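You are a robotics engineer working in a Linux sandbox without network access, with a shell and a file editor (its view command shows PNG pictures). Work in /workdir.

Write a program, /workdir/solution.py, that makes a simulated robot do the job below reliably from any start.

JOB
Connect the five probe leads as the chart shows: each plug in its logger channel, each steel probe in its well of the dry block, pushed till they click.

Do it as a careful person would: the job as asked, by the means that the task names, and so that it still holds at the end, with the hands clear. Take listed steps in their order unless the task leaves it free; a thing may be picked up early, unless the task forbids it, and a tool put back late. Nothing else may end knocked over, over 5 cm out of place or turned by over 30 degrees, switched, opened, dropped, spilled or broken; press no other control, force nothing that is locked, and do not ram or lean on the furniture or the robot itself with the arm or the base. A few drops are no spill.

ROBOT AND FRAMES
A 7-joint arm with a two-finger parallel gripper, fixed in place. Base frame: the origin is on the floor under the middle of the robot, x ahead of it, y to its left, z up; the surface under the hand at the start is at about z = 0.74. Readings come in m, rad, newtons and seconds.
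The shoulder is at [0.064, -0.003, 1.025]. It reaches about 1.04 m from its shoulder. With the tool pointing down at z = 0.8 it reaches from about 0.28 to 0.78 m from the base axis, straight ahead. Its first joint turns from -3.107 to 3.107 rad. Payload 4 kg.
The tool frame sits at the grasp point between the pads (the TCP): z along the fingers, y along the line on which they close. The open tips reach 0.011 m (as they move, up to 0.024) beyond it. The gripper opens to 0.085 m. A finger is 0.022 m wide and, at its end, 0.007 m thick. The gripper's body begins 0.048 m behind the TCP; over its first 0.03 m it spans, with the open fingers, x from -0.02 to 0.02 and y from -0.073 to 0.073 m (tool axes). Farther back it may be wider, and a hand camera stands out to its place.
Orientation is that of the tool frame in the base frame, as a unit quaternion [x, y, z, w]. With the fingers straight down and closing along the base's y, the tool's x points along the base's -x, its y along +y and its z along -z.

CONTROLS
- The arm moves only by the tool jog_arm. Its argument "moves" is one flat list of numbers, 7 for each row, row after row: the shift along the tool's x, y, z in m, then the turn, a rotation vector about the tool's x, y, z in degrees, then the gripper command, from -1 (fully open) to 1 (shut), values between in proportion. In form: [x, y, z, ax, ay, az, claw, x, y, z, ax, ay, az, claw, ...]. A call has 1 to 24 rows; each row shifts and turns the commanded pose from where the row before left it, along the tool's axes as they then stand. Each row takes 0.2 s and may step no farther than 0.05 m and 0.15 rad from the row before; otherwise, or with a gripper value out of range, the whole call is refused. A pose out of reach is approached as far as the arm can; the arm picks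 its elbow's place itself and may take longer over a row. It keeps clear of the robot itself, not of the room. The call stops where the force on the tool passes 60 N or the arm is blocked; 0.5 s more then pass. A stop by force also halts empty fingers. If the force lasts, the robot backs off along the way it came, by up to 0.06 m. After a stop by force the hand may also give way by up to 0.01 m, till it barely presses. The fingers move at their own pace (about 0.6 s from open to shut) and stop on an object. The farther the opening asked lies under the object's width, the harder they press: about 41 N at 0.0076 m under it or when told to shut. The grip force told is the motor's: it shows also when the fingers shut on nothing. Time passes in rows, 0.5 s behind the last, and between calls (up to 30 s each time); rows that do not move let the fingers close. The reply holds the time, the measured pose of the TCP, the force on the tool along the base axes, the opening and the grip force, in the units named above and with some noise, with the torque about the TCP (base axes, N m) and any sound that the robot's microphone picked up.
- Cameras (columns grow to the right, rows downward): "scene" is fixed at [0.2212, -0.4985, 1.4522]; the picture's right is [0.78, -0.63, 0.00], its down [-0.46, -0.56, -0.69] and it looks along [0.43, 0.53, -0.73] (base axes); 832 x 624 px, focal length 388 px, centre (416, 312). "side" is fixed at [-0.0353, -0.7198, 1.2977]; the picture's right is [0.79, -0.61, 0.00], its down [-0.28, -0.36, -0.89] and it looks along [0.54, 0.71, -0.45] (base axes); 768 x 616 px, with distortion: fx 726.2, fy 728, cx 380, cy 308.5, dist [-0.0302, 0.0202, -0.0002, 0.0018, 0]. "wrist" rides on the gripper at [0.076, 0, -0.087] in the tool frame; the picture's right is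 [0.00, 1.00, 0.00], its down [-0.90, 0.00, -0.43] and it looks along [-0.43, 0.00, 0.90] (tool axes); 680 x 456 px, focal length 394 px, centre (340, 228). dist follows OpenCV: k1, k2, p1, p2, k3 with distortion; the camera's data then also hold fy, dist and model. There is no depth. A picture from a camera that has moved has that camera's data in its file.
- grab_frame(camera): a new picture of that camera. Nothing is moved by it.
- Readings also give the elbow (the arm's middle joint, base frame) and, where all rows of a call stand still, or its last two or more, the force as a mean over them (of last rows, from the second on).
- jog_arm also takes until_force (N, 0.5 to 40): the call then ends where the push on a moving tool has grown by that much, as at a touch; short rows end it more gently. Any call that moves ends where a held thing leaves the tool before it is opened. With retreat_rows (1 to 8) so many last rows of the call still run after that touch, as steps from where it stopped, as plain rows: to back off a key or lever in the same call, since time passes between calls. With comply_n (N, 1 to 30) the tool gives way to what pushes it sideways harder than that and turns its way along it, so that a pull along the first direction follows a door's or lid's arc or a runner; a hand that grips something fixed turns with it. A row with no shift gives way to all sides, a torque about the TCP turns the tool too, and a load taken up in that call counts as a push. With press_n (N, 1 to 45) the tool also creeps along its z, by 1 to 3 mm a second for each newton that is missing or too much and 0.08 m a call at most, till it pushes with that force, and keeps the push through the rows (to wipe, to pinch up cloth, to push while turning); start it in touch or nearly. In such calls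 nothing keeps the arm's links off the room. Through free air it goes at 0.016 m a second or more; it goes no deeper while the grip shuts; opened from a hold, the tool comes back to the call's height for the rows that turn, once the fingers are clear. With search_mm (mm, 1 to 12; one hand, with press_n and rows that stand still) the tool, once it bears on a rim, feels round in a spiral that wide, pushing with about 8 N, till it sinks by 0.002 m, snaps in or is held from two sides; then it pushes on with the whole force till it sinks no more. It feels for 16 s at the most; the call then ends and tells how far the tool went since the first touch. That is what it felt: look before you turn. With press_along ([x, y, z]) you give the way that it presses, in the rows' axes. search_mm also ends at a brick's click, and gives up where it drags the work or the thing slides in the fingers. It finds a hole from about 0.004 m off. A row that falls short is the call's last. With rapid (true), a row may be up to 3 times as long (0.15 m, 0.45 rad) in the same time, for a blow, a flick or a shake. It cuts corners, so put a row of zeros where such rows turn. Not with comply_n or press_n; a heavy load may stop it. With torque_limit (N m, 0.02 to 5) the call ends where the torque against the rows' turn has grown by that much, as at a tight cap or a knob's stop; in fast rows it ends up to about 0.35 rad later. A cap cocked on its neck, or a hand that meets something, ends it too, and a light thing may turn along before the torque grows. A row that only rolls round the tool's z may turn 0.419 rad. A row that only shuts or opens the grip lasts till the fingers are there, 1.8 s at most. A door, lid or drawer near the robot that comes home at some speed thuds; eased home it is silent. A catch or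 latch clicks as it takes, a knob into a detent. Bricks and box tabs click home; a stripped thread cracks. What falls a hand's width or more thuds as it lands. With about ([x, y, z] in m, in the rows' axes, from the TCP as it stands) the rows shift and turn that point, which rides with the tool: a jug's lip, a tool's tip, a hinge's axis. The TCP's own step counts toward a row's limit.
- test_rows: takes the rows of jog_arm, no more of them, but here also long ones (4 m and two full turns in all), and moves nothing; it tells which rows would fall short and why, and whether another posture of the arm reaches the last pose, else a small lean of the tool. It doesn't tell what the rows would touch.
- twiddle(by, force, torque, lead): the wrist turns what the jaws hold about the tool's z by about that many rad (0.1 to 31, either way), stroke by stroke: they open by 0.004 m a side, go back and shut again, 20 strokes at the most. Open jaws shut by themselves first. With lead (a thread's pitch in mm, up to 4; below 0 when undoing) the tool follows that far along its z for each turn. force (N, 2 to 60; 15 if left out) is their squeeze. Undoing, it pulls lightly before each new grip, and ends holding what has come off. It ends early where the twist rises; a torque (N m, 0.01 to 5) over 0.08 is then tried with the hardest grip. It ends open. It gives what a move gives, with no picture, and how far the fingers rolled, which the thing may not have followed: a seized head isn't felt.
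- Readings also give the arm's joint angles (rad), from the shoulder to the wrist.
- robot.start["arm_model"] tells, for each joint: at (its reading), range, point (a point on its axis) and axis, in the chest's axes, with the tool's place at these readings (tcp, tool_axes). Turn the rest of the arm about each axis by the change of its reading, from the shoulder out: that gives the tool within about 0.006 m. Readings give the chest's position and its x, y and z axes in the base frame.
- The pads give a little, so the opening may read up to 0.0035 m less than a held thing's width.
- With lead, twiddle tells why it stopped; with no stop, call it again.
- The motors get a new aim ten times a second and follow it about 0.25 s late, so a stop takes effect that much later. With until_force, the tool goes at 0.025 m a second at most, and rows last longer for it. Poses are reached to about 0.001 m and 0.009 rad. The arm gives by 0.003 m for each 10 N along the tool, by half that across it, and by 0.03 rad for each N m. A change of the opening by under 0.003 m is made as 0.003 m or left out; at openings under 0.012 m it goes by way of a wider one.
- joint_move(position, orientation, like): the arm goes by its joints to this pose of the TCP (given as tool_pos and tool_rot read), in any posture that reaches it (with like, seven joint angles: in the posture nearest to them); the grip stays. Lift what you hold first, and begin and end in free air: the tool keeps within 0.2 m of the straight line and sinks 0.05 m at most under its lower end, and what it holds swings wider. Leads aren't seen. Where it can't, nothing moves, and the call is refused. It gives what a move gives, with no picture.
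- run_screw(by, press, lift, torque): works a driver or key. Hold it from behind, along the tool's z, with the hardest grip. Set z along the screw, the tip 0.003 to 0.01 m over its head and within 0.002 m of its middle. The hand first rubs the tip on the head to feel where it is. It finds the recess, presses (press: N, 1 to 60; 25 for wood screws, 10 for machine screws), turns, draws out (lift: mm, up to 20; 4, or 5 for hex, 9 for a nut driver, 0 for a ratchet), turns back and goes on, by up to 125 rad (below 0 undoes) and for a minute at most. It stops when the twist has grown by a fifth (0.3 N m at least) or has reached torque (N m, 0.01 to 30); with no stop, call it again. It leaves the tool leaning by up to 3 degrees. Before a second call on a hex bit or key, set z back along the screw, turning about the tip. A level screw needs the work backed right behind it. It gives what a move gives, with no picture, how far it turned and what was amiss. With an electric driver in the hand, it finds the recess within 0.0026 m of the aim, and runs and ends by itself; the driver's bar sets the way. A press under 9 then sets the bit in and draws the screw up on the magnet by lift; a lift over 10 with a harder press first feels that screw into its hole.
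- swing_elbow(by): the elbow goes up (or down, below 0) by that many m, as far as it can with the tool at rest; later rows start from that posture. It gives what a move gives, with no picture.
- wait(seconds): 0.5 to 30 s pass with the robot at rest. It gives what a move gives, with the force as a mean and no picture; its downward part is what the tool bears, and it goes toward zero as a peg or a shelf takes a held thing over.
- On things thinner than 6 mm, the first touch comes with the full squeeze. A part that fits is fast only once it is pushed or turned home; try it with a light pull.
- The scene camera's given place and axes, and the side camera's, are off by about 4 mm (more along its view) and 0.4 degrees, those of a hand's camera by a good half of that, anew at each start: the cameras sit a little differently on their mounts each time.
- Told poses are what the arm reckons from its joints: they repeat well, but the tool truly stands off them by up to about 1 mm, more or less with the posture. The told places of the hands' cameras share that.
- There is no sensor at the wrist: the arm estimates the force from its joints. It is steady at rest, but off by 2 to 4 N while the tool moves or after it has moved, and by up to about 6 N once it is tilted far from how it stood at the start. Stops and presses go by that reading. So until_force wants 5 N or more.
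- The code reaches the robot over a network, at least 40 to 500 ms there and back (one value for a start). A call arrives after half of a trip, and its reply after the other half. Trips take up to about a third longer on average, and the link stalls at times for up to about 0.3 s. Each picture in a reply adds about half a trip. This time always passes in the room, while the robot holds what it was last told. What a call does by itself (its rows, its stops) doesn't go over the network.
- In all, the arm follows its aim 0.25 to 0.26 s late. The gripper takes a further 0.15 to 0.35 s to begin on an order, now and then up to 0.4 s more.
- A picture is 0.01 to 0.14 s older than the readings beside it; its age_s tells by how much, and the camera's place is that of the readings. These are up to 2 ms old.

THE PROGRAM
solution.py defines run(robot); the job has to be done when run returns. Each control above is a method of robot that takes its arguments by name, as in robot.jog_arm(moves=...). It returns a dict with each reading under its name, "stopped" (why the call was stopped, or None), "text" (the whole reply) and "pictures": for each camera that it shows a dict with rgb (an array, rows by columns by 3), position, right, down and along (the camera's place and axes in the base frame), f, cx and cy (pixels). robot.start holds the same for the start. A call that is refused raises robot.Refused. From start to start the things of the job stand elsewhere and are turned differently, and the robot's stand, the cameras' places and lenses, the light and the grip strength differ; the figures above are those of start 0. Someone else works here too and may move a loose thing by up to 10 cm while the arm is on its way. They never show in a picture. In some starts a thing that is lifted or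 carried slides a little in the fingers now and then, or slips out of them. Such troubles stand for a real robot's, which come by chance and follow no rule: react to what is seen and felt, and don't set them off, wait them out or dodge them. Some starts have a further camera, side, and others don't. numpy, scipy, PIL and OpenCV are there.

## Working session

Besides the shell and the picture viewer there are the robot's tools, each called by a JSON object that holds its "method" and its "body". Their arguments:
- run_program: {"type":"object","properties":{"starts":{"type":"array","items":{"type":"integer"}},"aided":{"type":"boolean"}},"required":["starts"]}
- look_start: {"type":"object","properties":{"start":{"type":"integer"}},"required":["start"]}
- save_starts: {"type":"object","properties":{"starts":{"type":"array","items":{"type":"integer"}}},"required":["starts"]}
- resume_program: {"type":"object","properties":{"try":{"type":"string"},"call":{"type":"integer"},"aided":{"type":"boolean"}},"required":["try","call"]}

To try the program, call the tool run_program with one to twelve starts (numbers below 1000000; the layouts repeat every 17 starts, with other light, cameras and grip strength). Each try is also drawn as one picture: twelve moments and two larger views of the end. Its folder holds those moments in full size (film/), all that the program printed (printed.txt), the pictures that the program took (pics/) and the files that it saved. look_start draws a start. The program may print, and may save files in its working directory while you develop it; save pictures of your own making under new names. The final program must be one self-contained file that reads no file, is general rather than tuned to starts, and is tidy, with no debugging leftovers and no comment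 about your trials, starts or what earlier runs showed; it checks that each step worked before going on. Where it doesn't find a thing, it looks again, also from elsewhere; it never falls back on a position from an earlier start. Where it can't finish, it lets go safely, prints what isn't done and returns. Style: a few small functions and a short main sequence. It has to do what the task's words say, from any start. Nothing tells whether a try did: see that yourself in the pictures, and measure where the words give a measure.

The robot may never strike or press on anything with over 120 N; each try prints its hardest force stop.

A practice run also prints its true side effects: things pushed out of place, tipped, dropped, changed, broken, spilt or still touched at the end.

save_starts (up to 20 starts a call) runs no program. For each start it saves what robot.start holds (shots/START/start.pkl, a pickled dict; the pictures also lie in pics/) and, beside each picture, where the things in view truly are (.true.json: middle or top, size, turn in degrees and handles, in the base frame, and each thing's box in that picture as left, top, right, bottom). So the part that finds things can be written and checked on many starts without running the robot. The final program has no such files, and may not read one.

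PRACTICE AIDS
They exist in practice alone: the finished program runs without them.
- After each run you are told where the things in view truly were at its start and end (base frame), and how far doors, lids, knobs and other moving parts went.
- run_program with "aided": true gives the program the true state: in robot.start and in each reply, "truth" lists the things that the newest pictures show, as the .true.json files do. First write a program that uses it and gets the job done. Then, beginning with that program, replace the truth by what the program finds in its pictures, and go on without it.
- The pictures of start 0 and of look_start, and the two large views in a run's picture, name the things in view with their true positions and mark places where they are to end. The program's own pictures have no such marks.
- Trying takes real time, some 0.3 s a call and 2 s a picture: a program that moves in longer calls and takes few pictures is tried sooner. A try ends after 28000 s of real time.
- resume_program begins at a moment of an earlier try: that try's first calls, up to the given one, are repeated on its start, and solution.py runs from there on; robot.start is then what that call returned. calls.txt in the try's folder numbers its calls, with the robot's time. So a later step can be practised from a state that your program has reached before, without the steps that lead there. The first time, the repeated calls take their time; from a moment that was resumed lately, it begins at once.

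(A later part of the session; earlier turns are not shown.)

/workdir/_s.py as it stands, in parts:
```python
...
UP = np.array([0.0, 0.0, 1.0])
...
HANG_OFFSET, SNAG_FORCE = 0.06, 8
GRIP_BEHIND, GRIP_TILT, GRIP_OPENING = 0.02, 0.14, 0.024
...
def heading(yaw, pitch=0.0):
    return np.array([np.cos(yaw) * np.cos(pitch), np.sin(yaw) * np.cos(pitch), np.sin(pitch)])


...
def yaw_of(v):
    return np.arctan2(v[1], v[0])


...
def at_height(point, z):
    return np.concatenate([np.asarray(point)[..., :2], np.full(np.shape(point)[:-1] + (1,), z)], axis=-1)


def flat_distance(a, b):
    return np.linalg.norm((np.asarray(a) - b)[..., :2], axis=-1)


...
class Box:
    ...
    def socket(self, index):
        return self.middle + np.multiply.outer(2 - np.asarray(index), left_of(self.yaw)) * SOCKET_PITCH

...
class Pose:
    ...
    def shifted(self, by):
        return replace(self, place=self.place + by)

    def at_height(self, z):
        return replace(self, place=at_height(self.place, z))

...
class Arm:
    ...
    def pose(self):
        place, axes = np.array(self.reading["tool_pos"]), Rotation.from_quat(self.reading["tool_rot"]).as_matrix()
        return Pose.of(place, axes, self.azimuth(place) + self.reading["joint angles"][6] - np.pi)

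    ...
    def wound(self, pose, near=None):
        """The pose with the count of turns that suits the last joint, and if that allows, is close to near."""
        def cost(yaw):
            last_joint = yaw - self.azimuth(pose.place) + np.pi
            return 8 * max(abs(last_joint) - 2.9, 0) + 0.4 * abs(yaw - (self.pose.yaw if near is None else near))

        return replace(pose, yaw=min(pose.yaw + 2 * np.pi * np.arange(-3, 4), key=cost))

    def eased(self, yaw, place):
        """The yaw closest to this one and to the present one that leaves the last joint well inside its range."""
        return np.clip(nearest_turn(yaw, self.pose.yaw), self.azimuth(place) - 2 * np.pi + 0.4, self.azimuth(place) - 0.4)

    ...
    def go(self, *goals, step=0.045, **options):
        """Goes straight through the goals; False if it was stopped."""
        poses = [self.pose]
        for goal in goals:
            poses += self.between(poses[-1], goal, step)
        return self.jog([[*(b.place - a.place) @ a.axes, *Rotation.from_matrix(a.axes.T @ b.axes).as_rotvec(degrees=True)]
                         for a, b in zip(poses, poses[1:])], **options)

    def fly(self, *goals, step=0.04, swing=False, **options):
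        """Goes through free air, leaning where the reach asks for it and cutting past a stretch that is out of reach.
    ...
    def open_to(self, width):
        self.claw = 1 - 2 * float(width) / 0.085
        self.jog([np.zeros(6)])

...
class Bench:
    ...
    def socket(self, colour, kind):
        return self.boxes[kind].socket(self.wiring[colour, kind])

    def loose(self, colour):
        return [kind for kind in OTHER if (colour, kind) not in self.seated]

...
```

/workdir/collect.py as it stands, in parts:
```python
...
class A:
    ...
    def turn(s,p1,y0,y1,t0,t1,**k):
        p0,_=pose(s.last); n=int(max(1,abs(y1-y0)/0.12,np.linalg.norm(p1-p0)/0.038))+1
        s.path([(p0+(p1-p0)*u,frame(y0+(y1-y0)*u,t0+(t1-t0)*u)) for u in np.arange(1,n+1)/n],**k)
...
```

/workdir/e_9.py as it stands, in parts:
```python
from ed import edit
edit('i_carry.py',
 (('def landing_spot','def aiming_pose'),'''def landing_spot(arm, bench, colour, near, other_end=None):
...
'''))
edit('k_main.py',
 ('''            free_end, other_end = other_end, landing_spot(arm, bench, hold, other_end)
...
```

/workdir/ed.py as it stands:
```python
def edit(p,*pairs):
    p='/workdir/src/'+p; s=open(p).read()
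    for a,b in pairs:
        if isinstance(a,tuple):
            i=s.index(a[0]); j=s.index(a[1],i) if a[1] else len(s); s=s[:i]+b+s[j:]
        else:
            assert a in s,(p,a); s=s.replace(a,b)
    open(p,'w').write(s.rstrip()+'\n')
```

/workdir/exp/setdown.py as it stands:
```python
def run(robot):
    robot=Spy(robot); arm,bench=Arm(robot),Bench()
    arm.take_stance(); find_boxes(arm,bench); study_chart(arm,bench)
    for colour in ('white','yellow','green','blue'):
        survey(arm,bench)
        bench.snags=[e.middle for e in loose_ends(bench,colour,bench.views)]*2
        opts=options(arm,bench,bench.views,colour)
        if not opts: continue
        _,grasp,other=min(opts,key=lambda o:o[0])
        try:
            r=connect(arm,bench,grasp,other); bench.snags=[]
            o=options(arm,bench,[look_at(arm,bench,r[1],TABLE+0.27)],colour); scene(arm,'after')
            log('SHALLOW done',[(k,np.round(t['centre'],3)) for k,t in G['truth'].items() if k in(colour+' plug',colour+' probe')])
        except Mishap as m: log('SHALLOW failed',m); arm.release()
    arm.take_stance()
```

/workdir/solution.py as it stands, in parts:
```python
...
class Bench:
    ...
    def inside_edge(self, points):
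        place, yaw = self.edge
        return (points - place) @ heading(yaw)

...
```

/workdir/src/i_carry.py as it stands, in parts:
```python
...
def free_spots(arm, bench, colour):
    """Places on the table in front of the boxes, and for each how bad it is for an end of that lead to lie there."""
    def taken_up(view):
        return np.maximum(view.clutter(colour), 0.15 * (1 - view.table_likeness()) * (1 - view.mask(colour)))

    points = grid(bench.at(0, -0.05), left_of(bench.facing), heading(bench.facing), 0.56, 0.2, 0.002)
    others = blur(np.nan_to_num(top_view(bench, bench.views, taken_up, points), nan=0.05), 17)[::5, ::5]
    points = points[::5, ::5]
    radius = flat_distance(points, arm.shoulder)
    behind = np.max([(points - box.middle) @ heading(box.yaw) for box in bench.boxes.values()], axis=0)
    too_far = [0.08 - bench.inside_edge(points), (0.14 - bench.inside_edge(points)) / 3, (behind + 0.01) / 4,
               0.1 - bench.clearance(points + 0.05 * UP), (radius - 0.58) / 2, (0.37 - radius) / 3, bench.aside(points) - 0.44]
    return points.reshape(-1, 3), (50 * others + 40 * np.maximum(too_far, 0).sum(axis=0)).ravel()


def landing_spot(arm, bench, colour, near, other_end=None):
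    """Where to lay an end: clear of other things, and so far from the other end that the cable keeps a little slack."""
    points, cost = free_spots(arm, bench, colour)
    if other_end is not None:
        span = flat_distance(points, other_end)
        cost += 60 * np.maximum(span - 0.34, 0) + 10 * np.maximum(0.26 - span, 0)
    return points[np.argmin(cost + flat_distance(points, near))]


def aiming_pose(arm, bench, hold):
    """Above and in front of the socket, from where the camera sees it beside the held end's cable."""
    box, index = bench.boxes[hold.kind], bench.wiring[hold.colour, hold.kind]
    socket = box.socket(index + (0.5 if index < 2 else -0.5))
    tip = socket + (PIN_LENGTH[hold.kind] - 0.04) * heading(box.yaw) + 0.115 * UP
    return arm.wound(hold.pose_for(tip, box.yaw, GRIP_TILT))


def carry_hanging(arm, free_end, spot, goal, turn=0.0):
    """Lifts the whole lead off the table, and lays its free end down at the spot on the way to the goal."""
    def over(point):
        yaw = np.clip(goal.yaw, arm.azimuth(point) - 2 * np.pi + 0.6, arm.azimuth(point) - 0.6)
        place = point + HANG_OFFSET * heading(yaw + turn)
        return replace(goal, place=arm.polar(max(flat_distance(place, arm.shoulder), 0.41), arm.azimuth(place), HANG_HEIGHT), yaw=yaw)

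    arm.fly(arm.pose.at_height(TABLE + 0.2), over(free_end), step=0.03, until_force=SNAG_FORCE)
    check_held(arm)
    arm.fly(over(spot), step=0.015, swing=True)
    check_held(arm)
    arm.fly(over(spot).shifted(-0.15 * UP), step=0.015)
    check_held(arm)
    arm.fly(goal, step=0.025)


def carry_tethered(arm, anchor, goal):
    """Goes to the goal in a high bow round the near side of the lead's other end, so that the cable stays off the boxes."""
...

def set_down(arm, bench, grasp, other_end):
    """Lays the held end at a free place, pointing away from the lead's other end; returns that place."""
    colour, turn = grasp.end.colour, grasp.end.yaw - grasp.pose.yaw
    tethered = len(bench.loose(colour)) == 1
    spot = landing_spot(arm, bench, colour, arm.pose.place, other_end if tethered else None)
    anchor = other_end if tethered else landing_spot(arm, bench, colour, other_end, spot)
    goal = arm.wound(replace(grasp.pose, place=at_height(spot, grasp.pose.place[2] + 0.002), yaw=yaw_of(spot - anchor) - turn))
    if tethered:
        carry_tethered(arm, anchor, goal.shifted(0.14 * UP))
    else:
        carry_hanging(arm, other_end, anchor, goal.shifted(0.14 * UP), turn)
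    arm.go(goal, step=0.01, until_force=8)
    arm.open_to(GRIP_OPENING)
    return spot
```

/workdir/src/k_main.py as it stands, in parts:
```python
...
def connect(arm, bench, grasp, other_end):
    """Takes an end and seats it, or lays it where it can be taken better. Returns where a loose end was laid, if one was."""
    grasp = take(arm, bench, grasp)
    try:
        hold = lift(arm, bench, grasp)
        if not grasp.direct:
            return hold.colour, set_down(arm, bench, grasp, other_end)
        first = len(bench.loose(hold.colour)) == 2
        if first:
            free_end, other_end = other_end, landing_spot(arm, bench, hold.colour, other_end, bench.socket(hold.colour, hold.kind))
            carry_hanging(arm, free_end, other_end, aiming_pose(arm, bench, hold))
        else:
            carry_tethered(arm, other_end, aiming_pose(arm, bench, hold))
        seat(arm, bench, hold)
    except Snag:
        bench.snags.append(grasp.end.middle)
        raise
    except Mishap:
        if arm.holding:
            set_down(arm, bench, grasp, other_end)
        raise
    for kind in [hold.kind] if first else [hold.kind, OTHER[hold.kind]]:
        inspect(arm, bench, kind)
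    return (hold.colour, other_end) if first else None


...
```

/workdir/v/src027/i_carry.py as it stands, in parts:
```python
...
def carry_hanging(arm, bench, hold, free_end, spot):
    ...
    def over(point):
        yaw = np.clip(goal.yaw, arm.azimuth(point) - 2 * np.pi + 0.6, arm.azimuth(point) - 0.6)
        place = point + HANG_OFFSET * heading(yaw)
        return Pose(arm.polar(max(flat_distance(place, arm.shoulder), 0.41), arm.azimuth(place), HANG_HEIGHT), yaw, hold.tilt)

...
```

```bash
cd /workdir && for D in runs/029_*; do echo == $D; grep -E "take ->|landing_spot|carry_hanging|SHALLOW|!! conn|thud|left the|reach" $D/log.txt | sed -E 's/ +/ /g; s/array//g; s/; the comm.*//' | cut -c1-175; done
```

```text
== runs/029_start21
 50 90.2 take -> G(E(white [0.3458 0.2708] y3.60 q1829) P([0.3495 0.2728 0.7685] y-2.68 t0.00 r0.01) direct=False c4.45)
 56 96.0 landing_spot -> [0.4085 0.3056 0.74 ]
 56 96.0 landing_spot -> [0.3647 0.0246 0.74 ]
 56 96.0 carry_hanging [ [0.3315 0.3086 0.747 ] [0.3647 0.0246 0.74 ] P([0.4085 0.3056 0.9105] y-4.86 t0.00 r0.01) 6.2758]
 67 140.1 SHALLOW done [('white plug', ([0.427, 0.049, 0.748])), ('white probe', ([0.428, 0.324, 0.748]))]
 89 175.1 take -> G(E(yellow [ 0.3731 -0.398 ] y3.25 q2004) P([ 0.3776 -0.3974 0.7679] y-3.03 t-0.00 r0.00) direct=False c4.45)
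 95 181.0 landing_spot -> [ 0.4051 -0.4547 0.74 ]
 95 181.0 landing_spot -> [ 0.4034 -0.3747 0.74 ]
 95 181.0 carry_hanging [ [ 0.3688 -0.355 0.747 ] [ 0.4034 -0.3747 0.74 ] P([ 0.4051 -0.4547 0.9099] y-1.54 t-0.00 r0.00) 6.2732]
 106 220.6 SHALLOW done [('yellow plug', ([ 0.416, -0.386, 0.748])), ('yellow probe', ([ 0.408, -0.472, 0.747]))]
 128 256.1 take -> G(E(green [0.3488 0.3259] y2.70 q2000) P([0.3534 0.3228 0.7676] y-3.58 t-0.00 r0.00) direct=False c4.45)
 134 261.9 landing_spot -> [0.377 0.3749 0.74 ]
 134 261.9 landing_spot -> [0.5381 0.3284 0.74 ]
 134 261.9 carry_hanging [ [0.443 0.4223 0.747 ] [0.5381 0.3284 0.74 ] P([0.377 0.3749 0.9096] y-3.42 t-0.00 r0.00) 6.2818]
 144 304.6 SHALLOW done [('green plug', ([0.595, 0.326, 0.748])), ('green probe', ([0.359, 0.387, 0.747]))]
 166 342.9 take -> G(E(blue [ 0.5237 -0.4813] y3.09 q1993) P([ 0.5283 -0.4812 0.7686] y-3.19 t0.00 r0.00) direct=False c4.45)
 172 348.8 landing_spot -> [ 0.3463 -0.506 0.74 ]
 172 348.8 landing_spot -> [ 0.3406 -0.246 0.74 ]
 172 348.8 carry_hanging [ [ 0.527 -0.4406 0.747 ] [ 0.3406 -0.246 0.74 ] P([ 0.3463 -0.506 0.9106] y-1.55 t0.00 r0.00) 6.2804]
 180 389.9 . jog_arm [0.3429, -0.5067, 1.0501] [0.8, -0.8, -1.1] ['heard: thud, thud']
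 183 391.0 SHALLOW done [('blue plug', ([ 0.151, -0.407, 0.008])), ('blue probe', ([ 0.059, -0.381, 0.008]))]
== runs/029_start25
 45 97.8 take -> G(E(white [0.2073 0.463 ] y3.46 q1693) P([0.211 0.4645 0.7684] y-2.82 t0.00 r-0.00) direct=False c4.45)
 51 105.4 landing_spot -> [0.1577 0.4784 0.74 ]
 51 105.4 landing_spot -> [0.1132 0.5199 0.74 ]
 51 105.4 carry_hanging [ [0.1964 0.5024 0.747 ] [0.1132 0.5199 0.74 ] P([0.1577 0.4784 0.9104] y-0.74 t0.00 r-0.00) 6.2758]
 62 152.2 SHALLOW done [('white plug', ([0.178, 0.462, 0.747])), ('white probe', ([0.192, 0.484, 0.747]))]
 86 205.5 take -> G(E(yellow [0.6956 0.0303] y3.87 q2124) P([0.6994 0.0335 0.7684] y-5.55 t0.01 r-0.00) direct=False c8.98)
 92 213.0 landing_spot -> [ 0.6035 -0.0366 0.74 ]
 92 213.0 landing_spot -> [0.4135 0.1452 0.74 ]
 92 213.0 carry_hanging [ [0.6685 0.0601 0.747 ] [0.4135 0.1452 0.74 ] P([ 0.6035 -0.0366 0.9104] y-3.90 t0.01 r-0.00) 9.4191]
 100 257.4 . jog_arm [0.6043, -0.0354, 1.0496] [0.0, -0.2, 1.6] ['heard: thud, thud']
 103 262.4 SHALLOW done [('yellow plug', ([ 0.407, -0.163, 0.008])), ('yellow probe', ([ 0.356, -0.221, 0.008]))]
 123 302.6 take -> G(E(green [0.1731 0.6423] y3.81 q1773) P([0.175 0.6479 0.7681] y-2.48 t0.00 r0.00) direct=False c5.25)
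 129 310.3 landing_spot -> [0.2388 0.5533 0.74 ]
 129 310.3 landing_spot -> [0.1485 0.4082 0.74 ]
 129 310.3 carry_hanging [ [0.1981 0.6114 0.747 ] [0.1485 0.4082 0.74 ] P([0.2388 0.5533 0.9101] y1.02 t0.00 r0.00) 6.2808]
 141 356.0 SHALLOW done [('green plug', ([0.241, 0.556, 0.747])), ('green probe', ([0.143, 0.419, 0.748]))]
 160 393.4 take -> G(E(blue [ 0.6949 -0.0927] y4.60 q2024) P([ 0.6946 -0.0878 0.7679] y-1.68 t0.00 r0.00) direct=False c4.45)
 166 401.1 landing_spot -> [ 0.6334 -0.0263 0.74 ]
 166 401.1 landing_spot -> [0.4135 0.1452 0.74 ]
 166 401.1 carry_hanging [ [ 0.6555 -0.0875 0.747 ] [0.4135 0.1452 0.74 ] P([ 0.6334 -0.0263 0.9099] y-0.66 t0.00 r0.00) 6.2803]
 178 450.5 SHALLOW done [('blue plug', ([0.41 , 0.156, 0.754])), ('blue probe', ([ 0.644, -0.044, 0.747]))]
== runs/029_start26
 43 99.0 take -> G(E(white [0.2135 0.6683] y3.57 q1464) P([0.2179 0.6712 0.768 ] y0.43 t0.00 r0.00) direct=False c4.45)
 49 107.2 landing_spot -> [0.5958 0.0823 0.74 ]
 49 107.2 landing_spot -> [0.3341 0.2922 0.74 ]
 49 107.2 carry_hanging [ [0.1942 0.7035 0.747 ] [0.3341 0.2922 0.74 ] P([0.5958 0.0823 0.91 ] y-3.82 t0.00 r0.00) 3.1414]
 62 161.9 SHALLOW done [('white plug', ([0.349, 0.272, 0.748])), ('white probe', ([0.616, 0.071, 0.748]))]
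 80 201.5 take -> G(E(yellow [0.467 0.1475] y4.17 q1869) P([0.4697 0.1519 0.7685] y-5.26 t-0.00 r-0.00) direct=False c4.45)
 86 209.5 landing_spot -> [0.6397 0.0012 0.74 ]
 86 209.5 landing_spot -> [0.6073 0.1453 0.74 ]
 86 209.5 carry_hanging [ [0.5008 0.1265 0.747 ] [0.6073 0.1453 0.74 ] P([0.6397 0.0012 0.9105] y-4.50 t-0.00 r-0.00) 9.4306]
 96 255.1 SHALLOW done [('yellow plug', ([ 0.65 , -0.005, 0.751])), ('yellow probe', ([0.664, 0.132, 0.747]))]
 118 300.3 take -> G(E(green [0.068 0.6002] y4.17 q1889) P([0.0727 0.6028 0.7676] y-2.11 t0.00 r0.01) direct=False c4.85)
 124 308.5 landing_spot -> [0.0991 0.5782 0.74 ]
 124 308.5 landing_spot -> [0.3014 0.33 0.74 ]
 124 308.5 carry_hanging [ [0.0341 0.6223 0.747 ] [0.3014 0.33 0.74 ] P([0.0991 0.5782 0.9096] y-4.03 t0.00 r0.01) 6.2811]
 136 360.4 SHALLOW done [('green plug', ([0.302, 0.372, 0.748])), ('green probe', ([0.091, 0.599, 0.747]))]
 159 410.0 take -> G(E(blue [0.7091 0.1032] y4.15 q2009) P([0.7113 0.1075 0.7675] y-2.14 t-0.01 r0.01) direct=False c4.45)
 165 418.0 landing_spot -> [0.0175 0.6265 0.74 ]
 165 418.0 landing_spot -> [0.1474 0.6598 0.74 ]
 165 418.0 carry_hanging [ [0.6766 0.1251 0.747 ] [0.1474 0.6598 0.74 ] P([0.0175 0.6265 0.9095] y-2.90 t-0.01 r0.01) 6.2900]
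 177 474.8 SHALLOW done [('blue plug', ([0.127, 0.71 , 0.748])), ('blue probe', ([-0.002, 0.629, 0.748]))]
== runs/029_start30
 50 110.6 take -> G(E(white [0.3425 0.1879] y2.48 q1766) P([0.3462 0.1859 0.7677] y-3.81 t-0.00 r0.00) direct=False c4.45)
 56 117.1 landing_spot -> [0.3925 0.2133 0.74 ]
 56 117.1 landing_spot -> [ 0.3484 -0.1234 0.74 ]
 56 117.1 carry_hanging [ [0.369 0.2182 0.747 ] [ 0.3484 -0.1234 0.74 ] P([0.3925 0.2133 0.9097] y-4.85 t-0.00 r0.00) 6.2861]
 67 163.8 SHALLOW done [('white plug', ([ 0.477, -0.165, 0.85 ])), ('white probe', ([0.396, 0.227, 0.747]))]
 87 196.2 take -> G(E(yellow [ 0.3895 -0.3184] y3.34 q1995) P([ 0.3945 -0.3164 0.7681] y-6.08 t-0.00 r0.00) direct=False c4.45)
 93 202.8 landing_spot -> [ 0.3991 -0.5001 0.74 ]
 93 202.8 landing_spot -> [ 0.3503 -0.2338 0.74 ]
 93 202.8 carry_hanging [ [ 0.3814 -0.2795 0.747 ] [ 0.3503 -0.2338 0.74 ] P([ 0.3991 -0.5001 0.9101] y-4.53 t-0.00 r0.00) 9.4213]
 103 246.7 SHALLOW done [('yellow plug', ([ 0.321, -0.24 , 0.748])), ('yellow probe', ([ 0.393, -0.525, 0.747]))]
 123 280.8 take -> G(E(green [0.3574 0.3558] y3.12 q1717) P([0.3622 0.3588 0.7679] y-3.16 t-0.00 r0.00) direct=False c6.18)
 129 287.3 landing_spot -> [0.4016 0.3149 0.74 ]
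 129 287.3 landing_spot -> [0.4887 0.2539 0.74 ]
 129 287.3 carry_hanging [ [0.3583 0.3167 0.747 ] [0.4887 0.2539 0.74 ] P([0.4016 0.3149 0.9099] y-3.75 t-0.00 r0.00) 6.2773]
 139 329.9 SHALLOW done [('green plug', ([0.395, 0.315, 0.749])), ('green probe', ([0.498, 0.203, 0.748]))]
 158 365.5 take -> G(E(blue [ 0.3493 -0.4194] y3.17 q1819) P([ 0.354 -0.419 0.7674] y-3.12 t-0.00 r0.00) direct=False c4.53)
 164 372.0 landing_spot -> [ 0.343 -0.4458 0.74 ]
 164 372.0 landing_spot -> [ 0.3527 -0.1631 0.74 ]
 164 372.0 carry_hanging [ [ 0.3527 -0.3808 0.747 ] [ 0.3527 -0.1631 0.74 ] P([ 0.343 -0.4458 0.9094] y-1.61 t-0.00 r0.00) 6.2878]
 175 415.1 SHALLOW done [('blue plug', ([ 0.276, -0.169, 0.748])), ('blue probe', ([ 0.33 , -0.465, 0.748]))]
```

```bash
cd /workdir && cat > e_10.py <<'E'
from ed import edit
edit('i_carry.py',
 (('def landing_spot','def aiming_pose'),'''def landing_spot(arm, bench, colour, near, other_end, least_span):
    """Where to lay an end: clear of other things, and well within the cable's length of the lead's other end."""
    points, cost = free_spots(arm, bench, colour)
    span = flat_distance(points, other_end)
    return points[np.argmin(cost + 60 * np.maximum(span - 0.34, 0) + 10 * np.maximum(least_span - span, 0)
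                            + flat_distance(points, near))]


'''),
 ('def carry_hanging(arm, free_end, spot, goal, turn=0.0):','def carry_hanging(arm, free_end, spot, goal):'),
 ('heading(yaw + turn)','heading(yaw)'),
 (('def set_down',None),'''def set_down(arm, bench, grasp, other_end):
    """Lays the held end at a free place, and returns that place.

    It is turned to point away from a seated other end. A loose one would be swept off the table by such a turn.
    """
    spot = landing_spot(arm, bench, grasp.end.colour, arm.pose.place, other_end, 0.15)
    goal = replace(grasp.pose, place=at_height(spot, grasp.pose.place[2] + 0.002), yaw=arm.eased(arm.pose.yaw, spot))
    if len(bench.loose(grasp.end.colour)) == 1:
        goal = arm.wound(replace(goal, yaw=yaw_of(spot - other_end) + grasp.pose.yaw - grasp.end.yaw))
        carry_tethered(arm, other_end, goal.shifted(0.14 * UP))
    else:
        arm.fly(arm.pose.at_height(goal.place[2] + 0.13), goal.shifted(0.13 * UP), step=0.03, until_force=SNAG_FORCE)
    arm.go(goal, step=0.01, until_force=8)
    arm.open_to(GRIP_OPENING)
    return spot
'''))
edit('k_main.py',
 ('''            free_end, other_end = other_end, landing_spot(arm, bench, hold.colour, other_end, bench.socket(hold.colour, hold.kind))
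''','''            socket, free_end = bench.socket(hold.colour, hold.kind), other_end
            other_end = landing_spot(arm, bench, hold.colour, free_end, socket, 0.26)
'''))
E
python3 e_10.py; python3 build.py dbg.py exp/setdown.py && python3 -c "import solution"; python3 t_land.py runs/024_start* runs/027_start* | grep rest | sed -E 's/.*(plug|probe) +spot \[(.*)\] edge ([0-9.]+).*rest-spot \[(.*)\] edge ([-0-9.]+).*/\1 \2 \3 \4 \5/' | python3 -c "
import sys,numpy as np
R=[l.split() for l in sys.stdin]
for k in('plug','probe'):
  for s in(1,-1):
    A=np.array([r[1:] for r in R if r[0]==k and float(r[2])*s>0],float)
    if len(A): print(k,s,len(A),'fwd',np.percentile(A[:,3],[0,10,50,90,100]).round(3),'left',np.percentile(A[:,4],[0,10,50,90,100]).round(3),'edge',np.sort(A[:,5])[:4])
"
```

```text
plug 1 20 fwd [-0.035 -0.022 -0.011  0.005  0.029] left [-0.065 -0.064 -0.04  -0.026 -0.006] edge [0.1  0.1  0.1  0.11]
plug -1 8 fwd [-0.044 -0.043 -0.026  0.002  0.012] left [0.034 0.041 0.046 0.062 0.064] edge [0.04 0.05 0.06 0.07]
probe 1 14 fwd [-0.054 -0.048 -0.001  0.035  0.05 ] left [-0.092 -0.061 -0.04  -0.025 -0.024] edge [0.04 0.06 0.06 0.07]
probe -1 51 fwd [-0.071 -0.044 -0.009  0.016  0.047] left [-0.017  0.     0.019  0.123  0.242] edge [0.04 0.05 0.05 0.06]
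```

{"method": "run_program", "body": {"starts": [21,30,26,25], "aided": true}}

```text
start 21: the program ran to its end; ended at 299 s after 165 calls; force stops 0; side effects: none; picture: runs/030_start21/film.png
truly, at the start (base frame, m): red lead middle [0.494, 0.196, 0.743]; red plug middle [0.363, 0.193, 0.747], turned -80.0 degrees; red probe middle [0.355, 0.151, 0.747], turned -80.0 degrees; yellow lead middle [0.502, -0.364, 0.743]; yellow plug middle [0.371, -0.357, 0.747], turned -84.0 degrees; yellow probe middle [0.36, -0.399, 0.747], turned -84.0 degrees; green lead middle [0.602, 0.412, 0.743]; green plug middle [0.471, 0.405, 0.747], turned -78.0 degrees; green probe middle [0.464, 0.363, 0.747], turned -78.0 degrees; blue lead middle [0.656, -0.466, 0.743]; blue plug middle [0.528, -0.44, 0.747], turned -93.0 degrees; blue probe middle [0.511, -0.48, 0.747], turned -93.0 degrees; white lead middle [0.456, 0.345, 0.743]; white plug middle [0.33, 0.31, 0.747], turned -66.0 degrees; white probe middle [0.333, 0.268, 0.747], turned -66.0 degrees; probe logger middle [0.511, 0.057, 0.783], turned -83.0 degrees
truly, at the end (base frame, m): red lead middle [0.494, 0.196, 0.743]; red plug middle [0.363, 0.193, 0.747], turned -80.0 degrees; red probe middle [0.355, 0.151, 0.747], turned -80.0 degrees; yellow lead middle [0.506, -0.407, 0.744]; yellow plug middle [0.366, -0.357, 0.748], turned -105.0 degrees; yellow probe middle [0.377, -0.478, 0.748], turned -83.0 degrees; green lead middle [0.475, 0.472, 0.743]; green plug middle [0.353, 0.374, 0.747], turned -48.0 degrees; green probe middle [0.461, 0.342, 0.748], turned -42.0 degrees; blue lead middle [0.475, -0.511, 0.745]; blue plug middle [0.528, -0.385, 0.748], turned -174.0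 degrees; blue probe middle [0.328, -0.419, 0.747], turned -112.0 degrees; white lead middle [0.496, 0.358, 0.743]; white plug middle [0.352, 0.315, 0.748], turned -69.0 degrees; white probe middle [0.399, 0.288, 0.747], turned -77.0 degrees; dry block middle [0.484, -0.181, 0.791], turned -94.0 degrees

start 30: the program ran to its end; ended at 320 s after 161 calls; force stops 0; side effects: none; picture: runs/030_start30/film.png
truly, at the start (base frame, m): red lead middle [0.473, 0.13, 0.743]; red plug middle [0.349, 0.092, 0.747], turned -65.0 degrees; red probe middle [0.352, 0.049, 0.747], turned -65.0 degrees; yellow lead middle [0.457, -0.282, 0.812]; yellow plug middle [0.379, -0.28, 0.747], turned -79.0 degrees; yellow probe middle [0.372, -0.322, 0.747], turned -79.0 degrees; green lead middle [0.487, 0.33, 0.743]; green plug middle [0.359, 0.355, 0.747], turned -92.0 degrees; green probe middle [0.342, 0.316, 0.747], turned -92.0 degrees; blue lead middle [0.48, -0.4, 0.743]; blue plug middle [0.351, -0.38, 0.747], turned -90.0 degrees; blue probe middle [0.336, -0.42, 0.747], turned -90.0 degrees; white lead middle [0.472, 0.197, 0.743]; white plug middle [0.366, 0.218, 0.747], turned -125.0 degrees; white probe middle [0.331, 0.194, 0.747], turned -125.0 degrees; dry block middle [0.513, -0.229, 0.791], turned -81.0 degrees
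truly, at the end (base frame, m): red lead middle [0.473, 0.13, 0.743]; red plug middle [0.349, 0.092, 0.747], turned -65.0 degrees; red probe middle [0.352, 0.049, 0.747], turned -65.0 degrees; yellow lead middle [0.475, -0.396, 0.799]; yellow plug middle [0.378, -0.288, 0.748], turned -95.0 degrees; yellow probe middle [0.378, -0.502, 0.748], turned -79.0 degrees; green lead middle [0.551, 0.363, 0.744]; green plug middle [0.472, 0.276, 0.748], turned -51.0 degrees; green probe middle [0.405, 0.324, 0.748], turned -77.0 degrees; blue lead middle [0.532, -0.408, 0.743]; blue plug middle [0.393, -0.389, 0.748], turned -94.0 degrees; blue probe middle [0.399, -0.418, 0.747], turned -94.0 degrees; white lead middle [0.521, 0.183, 0.744]; white plug middle [0.408, 0.197, 0.748], turned -120.0 degrees; white probe middle [0.396, 0.236, 0.748], turned -145.0 degrees; dry block middle [0.513, -0.229, 0.791], turned -81.0 degrees

start 26: the program ran to its end; ended at 369 s after 167 calls; force stops 0; side effects: none; picture: runs/030_start26/film.png
truly, at the start (base frame, m): red lead middle [0.212, 0.52, 0.743]; red plug middle [0.183, 0.397, 0.747], turned -12.0 degrees; red probe middle [0.219, 0.374, 0.747], turned -12.0 degrees; yellow lead middle [0.582, 0.214, 0.743]; yellow plug middle [0.467, 0.146, 0.747], turned -32.0 degrees; yellow probe middle [0.493, 0.112, 0.747], turned -32.0 degrees; green lead middle [0.12, 0.722, 0.743]; green plug middle [0.035, 0.623, 0.747], turned -32.0 degrees; green probe middle [0.061, 0.589, 0.747], turned -32.0 degrees; blue lead middle [0.761, 0.224, 0.743]; blue plug middle [0.676, 0.125, 0.747], turned -32.0 degrees; blue probe middle [0.702, 0.091, 0.747], turned -32.0 degrees; white lead middle [0.317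, 0.744, 0.743]; white plug middle [0.194, 0.702, 0.747], turned -62.0 degrees; white probe middle [0.199, 0.659, 0.747], turned -62.0 degrees; dry block middle [0.502, 0.305, 0.791], turned -54.0 degrees
truly, at the end (base frame, m): red lead middle [0.212, 0.52, 0.743]; red plug middle [0.183, 0.397, 0.747], turned -12.0 degrees; red probe middle [0.219, 0.374, 0.747], turned -12.0 degrees; yellow lead middle [0.619, 0.195, 0.743]; yellow plug middle [0.475, 0.148, 0.748], turned -52.0 degrees; yellow probe middle [0.593, 0.053, 0.748], turned -10.0 degrees; green lead middle [0.128, 0.727, 0.747]; green plug middle [0.028, 0.612, 0.748], turned -36.0 degrees; green probe middle [0.106, 0.603, 0.747], turned -33.0 degrees; blue lead middle [0.756, 0.087, 0.743]; blue plug middle [0.629, 0.112, 0.748], turned -78.0 degrees; blue probe middle [0.625, -0.011, 0.747], turned -55.0 degrees; white lead middle [0.248, 0.625, 0.76]; white plug middle [0.175, 0.753, 0.748], turned -134.0 degrees; white probe middle [0.095, 0.533, 0.748], turned -64.0 degrees; dry block middle [0.502, 0.305, 0.791], turned -54.0 degrees

start 25: the program ran to its end; ended at 366 s after 160 calls; force stops 0; side effects: none; picture: runs/030_start25/film.png
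truly, at the start (base frame, m): red lead middle [0.318, 0.445, 0.744]; red plug middle [0.223, 0.366, 0.747], turned -56.0 degrees; red probe middle [0.233, 0.324, 0.747], turned -56.0 degrees; yellow lead middle [0.779, 0.13, 0.743]; yellow plug middle [0.669, 0.059, 0.747], turned -49.0 degrees; yellow probe middle [0.684, 0.019, 0.747], turned -49.0 degrees; green lead middle [0.289, 0.706, 0.743]; green plug middle [0.175, 0.643, 0.747], turned -52.0 degrees; green probe middle [0.188, 0.602, 0.747], turned -52.0 degrees; blue lead middle [0.737, 0.017, 0.743]; blue plug middle [0.655, -0.087, 0.747], turned -7.0 degrees; blue probe middle [0.693, -0.107, 0.747], turned -7.0 degrees; white lead middle [0.325, 0.524, 0.743]; white plug middle [0.196, 0.5, 0.747], turned -70.0 degrees; white probe middle [0.195, 0.457, 0.747], turned -70.0 degrees; probe logger middle [0.398, 0.334, 0.783], turned -38.0 degrees
truly, at the end (base frame, m): red lead middle [0.318, 0.444, 0.743]; red plug middle [0.222, 0.367, 0.748], turned -57.0 degrees; red probe middle [0.233, 0.325, 0.748], turned -56.0 degrees; yellow lead middle [0.656, 0.093, 0.756]; yellow plug middle [0.546, 0.042, 0.747], turned 112.0 degrees; yellow probe middle [0.579, -0.035, 0.748], turned 149.0 degrees; green lead middle [0.291, 0.509, 0.746]; green plug middle [0.187, 0.45, 0.748], turned -50.0 degrees; green probe middle [0.173, 0.598, 0.748], turned -132.0 degrees; blue lead middle [0.57, 0.145, 0.816]; blue plug middle [0.649, 0.04, 0.749], turned 164.0 degrees; blue probe middle [0.397, 0.134, 0.748], turned -75.0 degrees; white lead middle [0.209, 0.546, 0.744]; white plug middle [0.109, 0.479, 0.747], turned -43.0 degrees; white probe middle [0.073, 0.497, 0.747], turned -75.0 degrees; dry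 block middle [0.57, 0.164, 0.791], turned -67.0 degrees
```

```bash
cd /workdir && python3 - <<'E'
from ed import edit
edit('i_carry.py',("10 * np.maximum(least_span","20 * np.maximum(least_span"),
 ("[0.08 - bench.inside_edge(points), (0.14","[0.09 - bench.inside_edge(points), (0.14"))
edit('k_main.py',("socket, 0.26)","socket, 0.24)"))
E
python3 build.py dbg.py && python3 -c "import solution" && cp solution.py sol031.py
```

```text
(no output)
```

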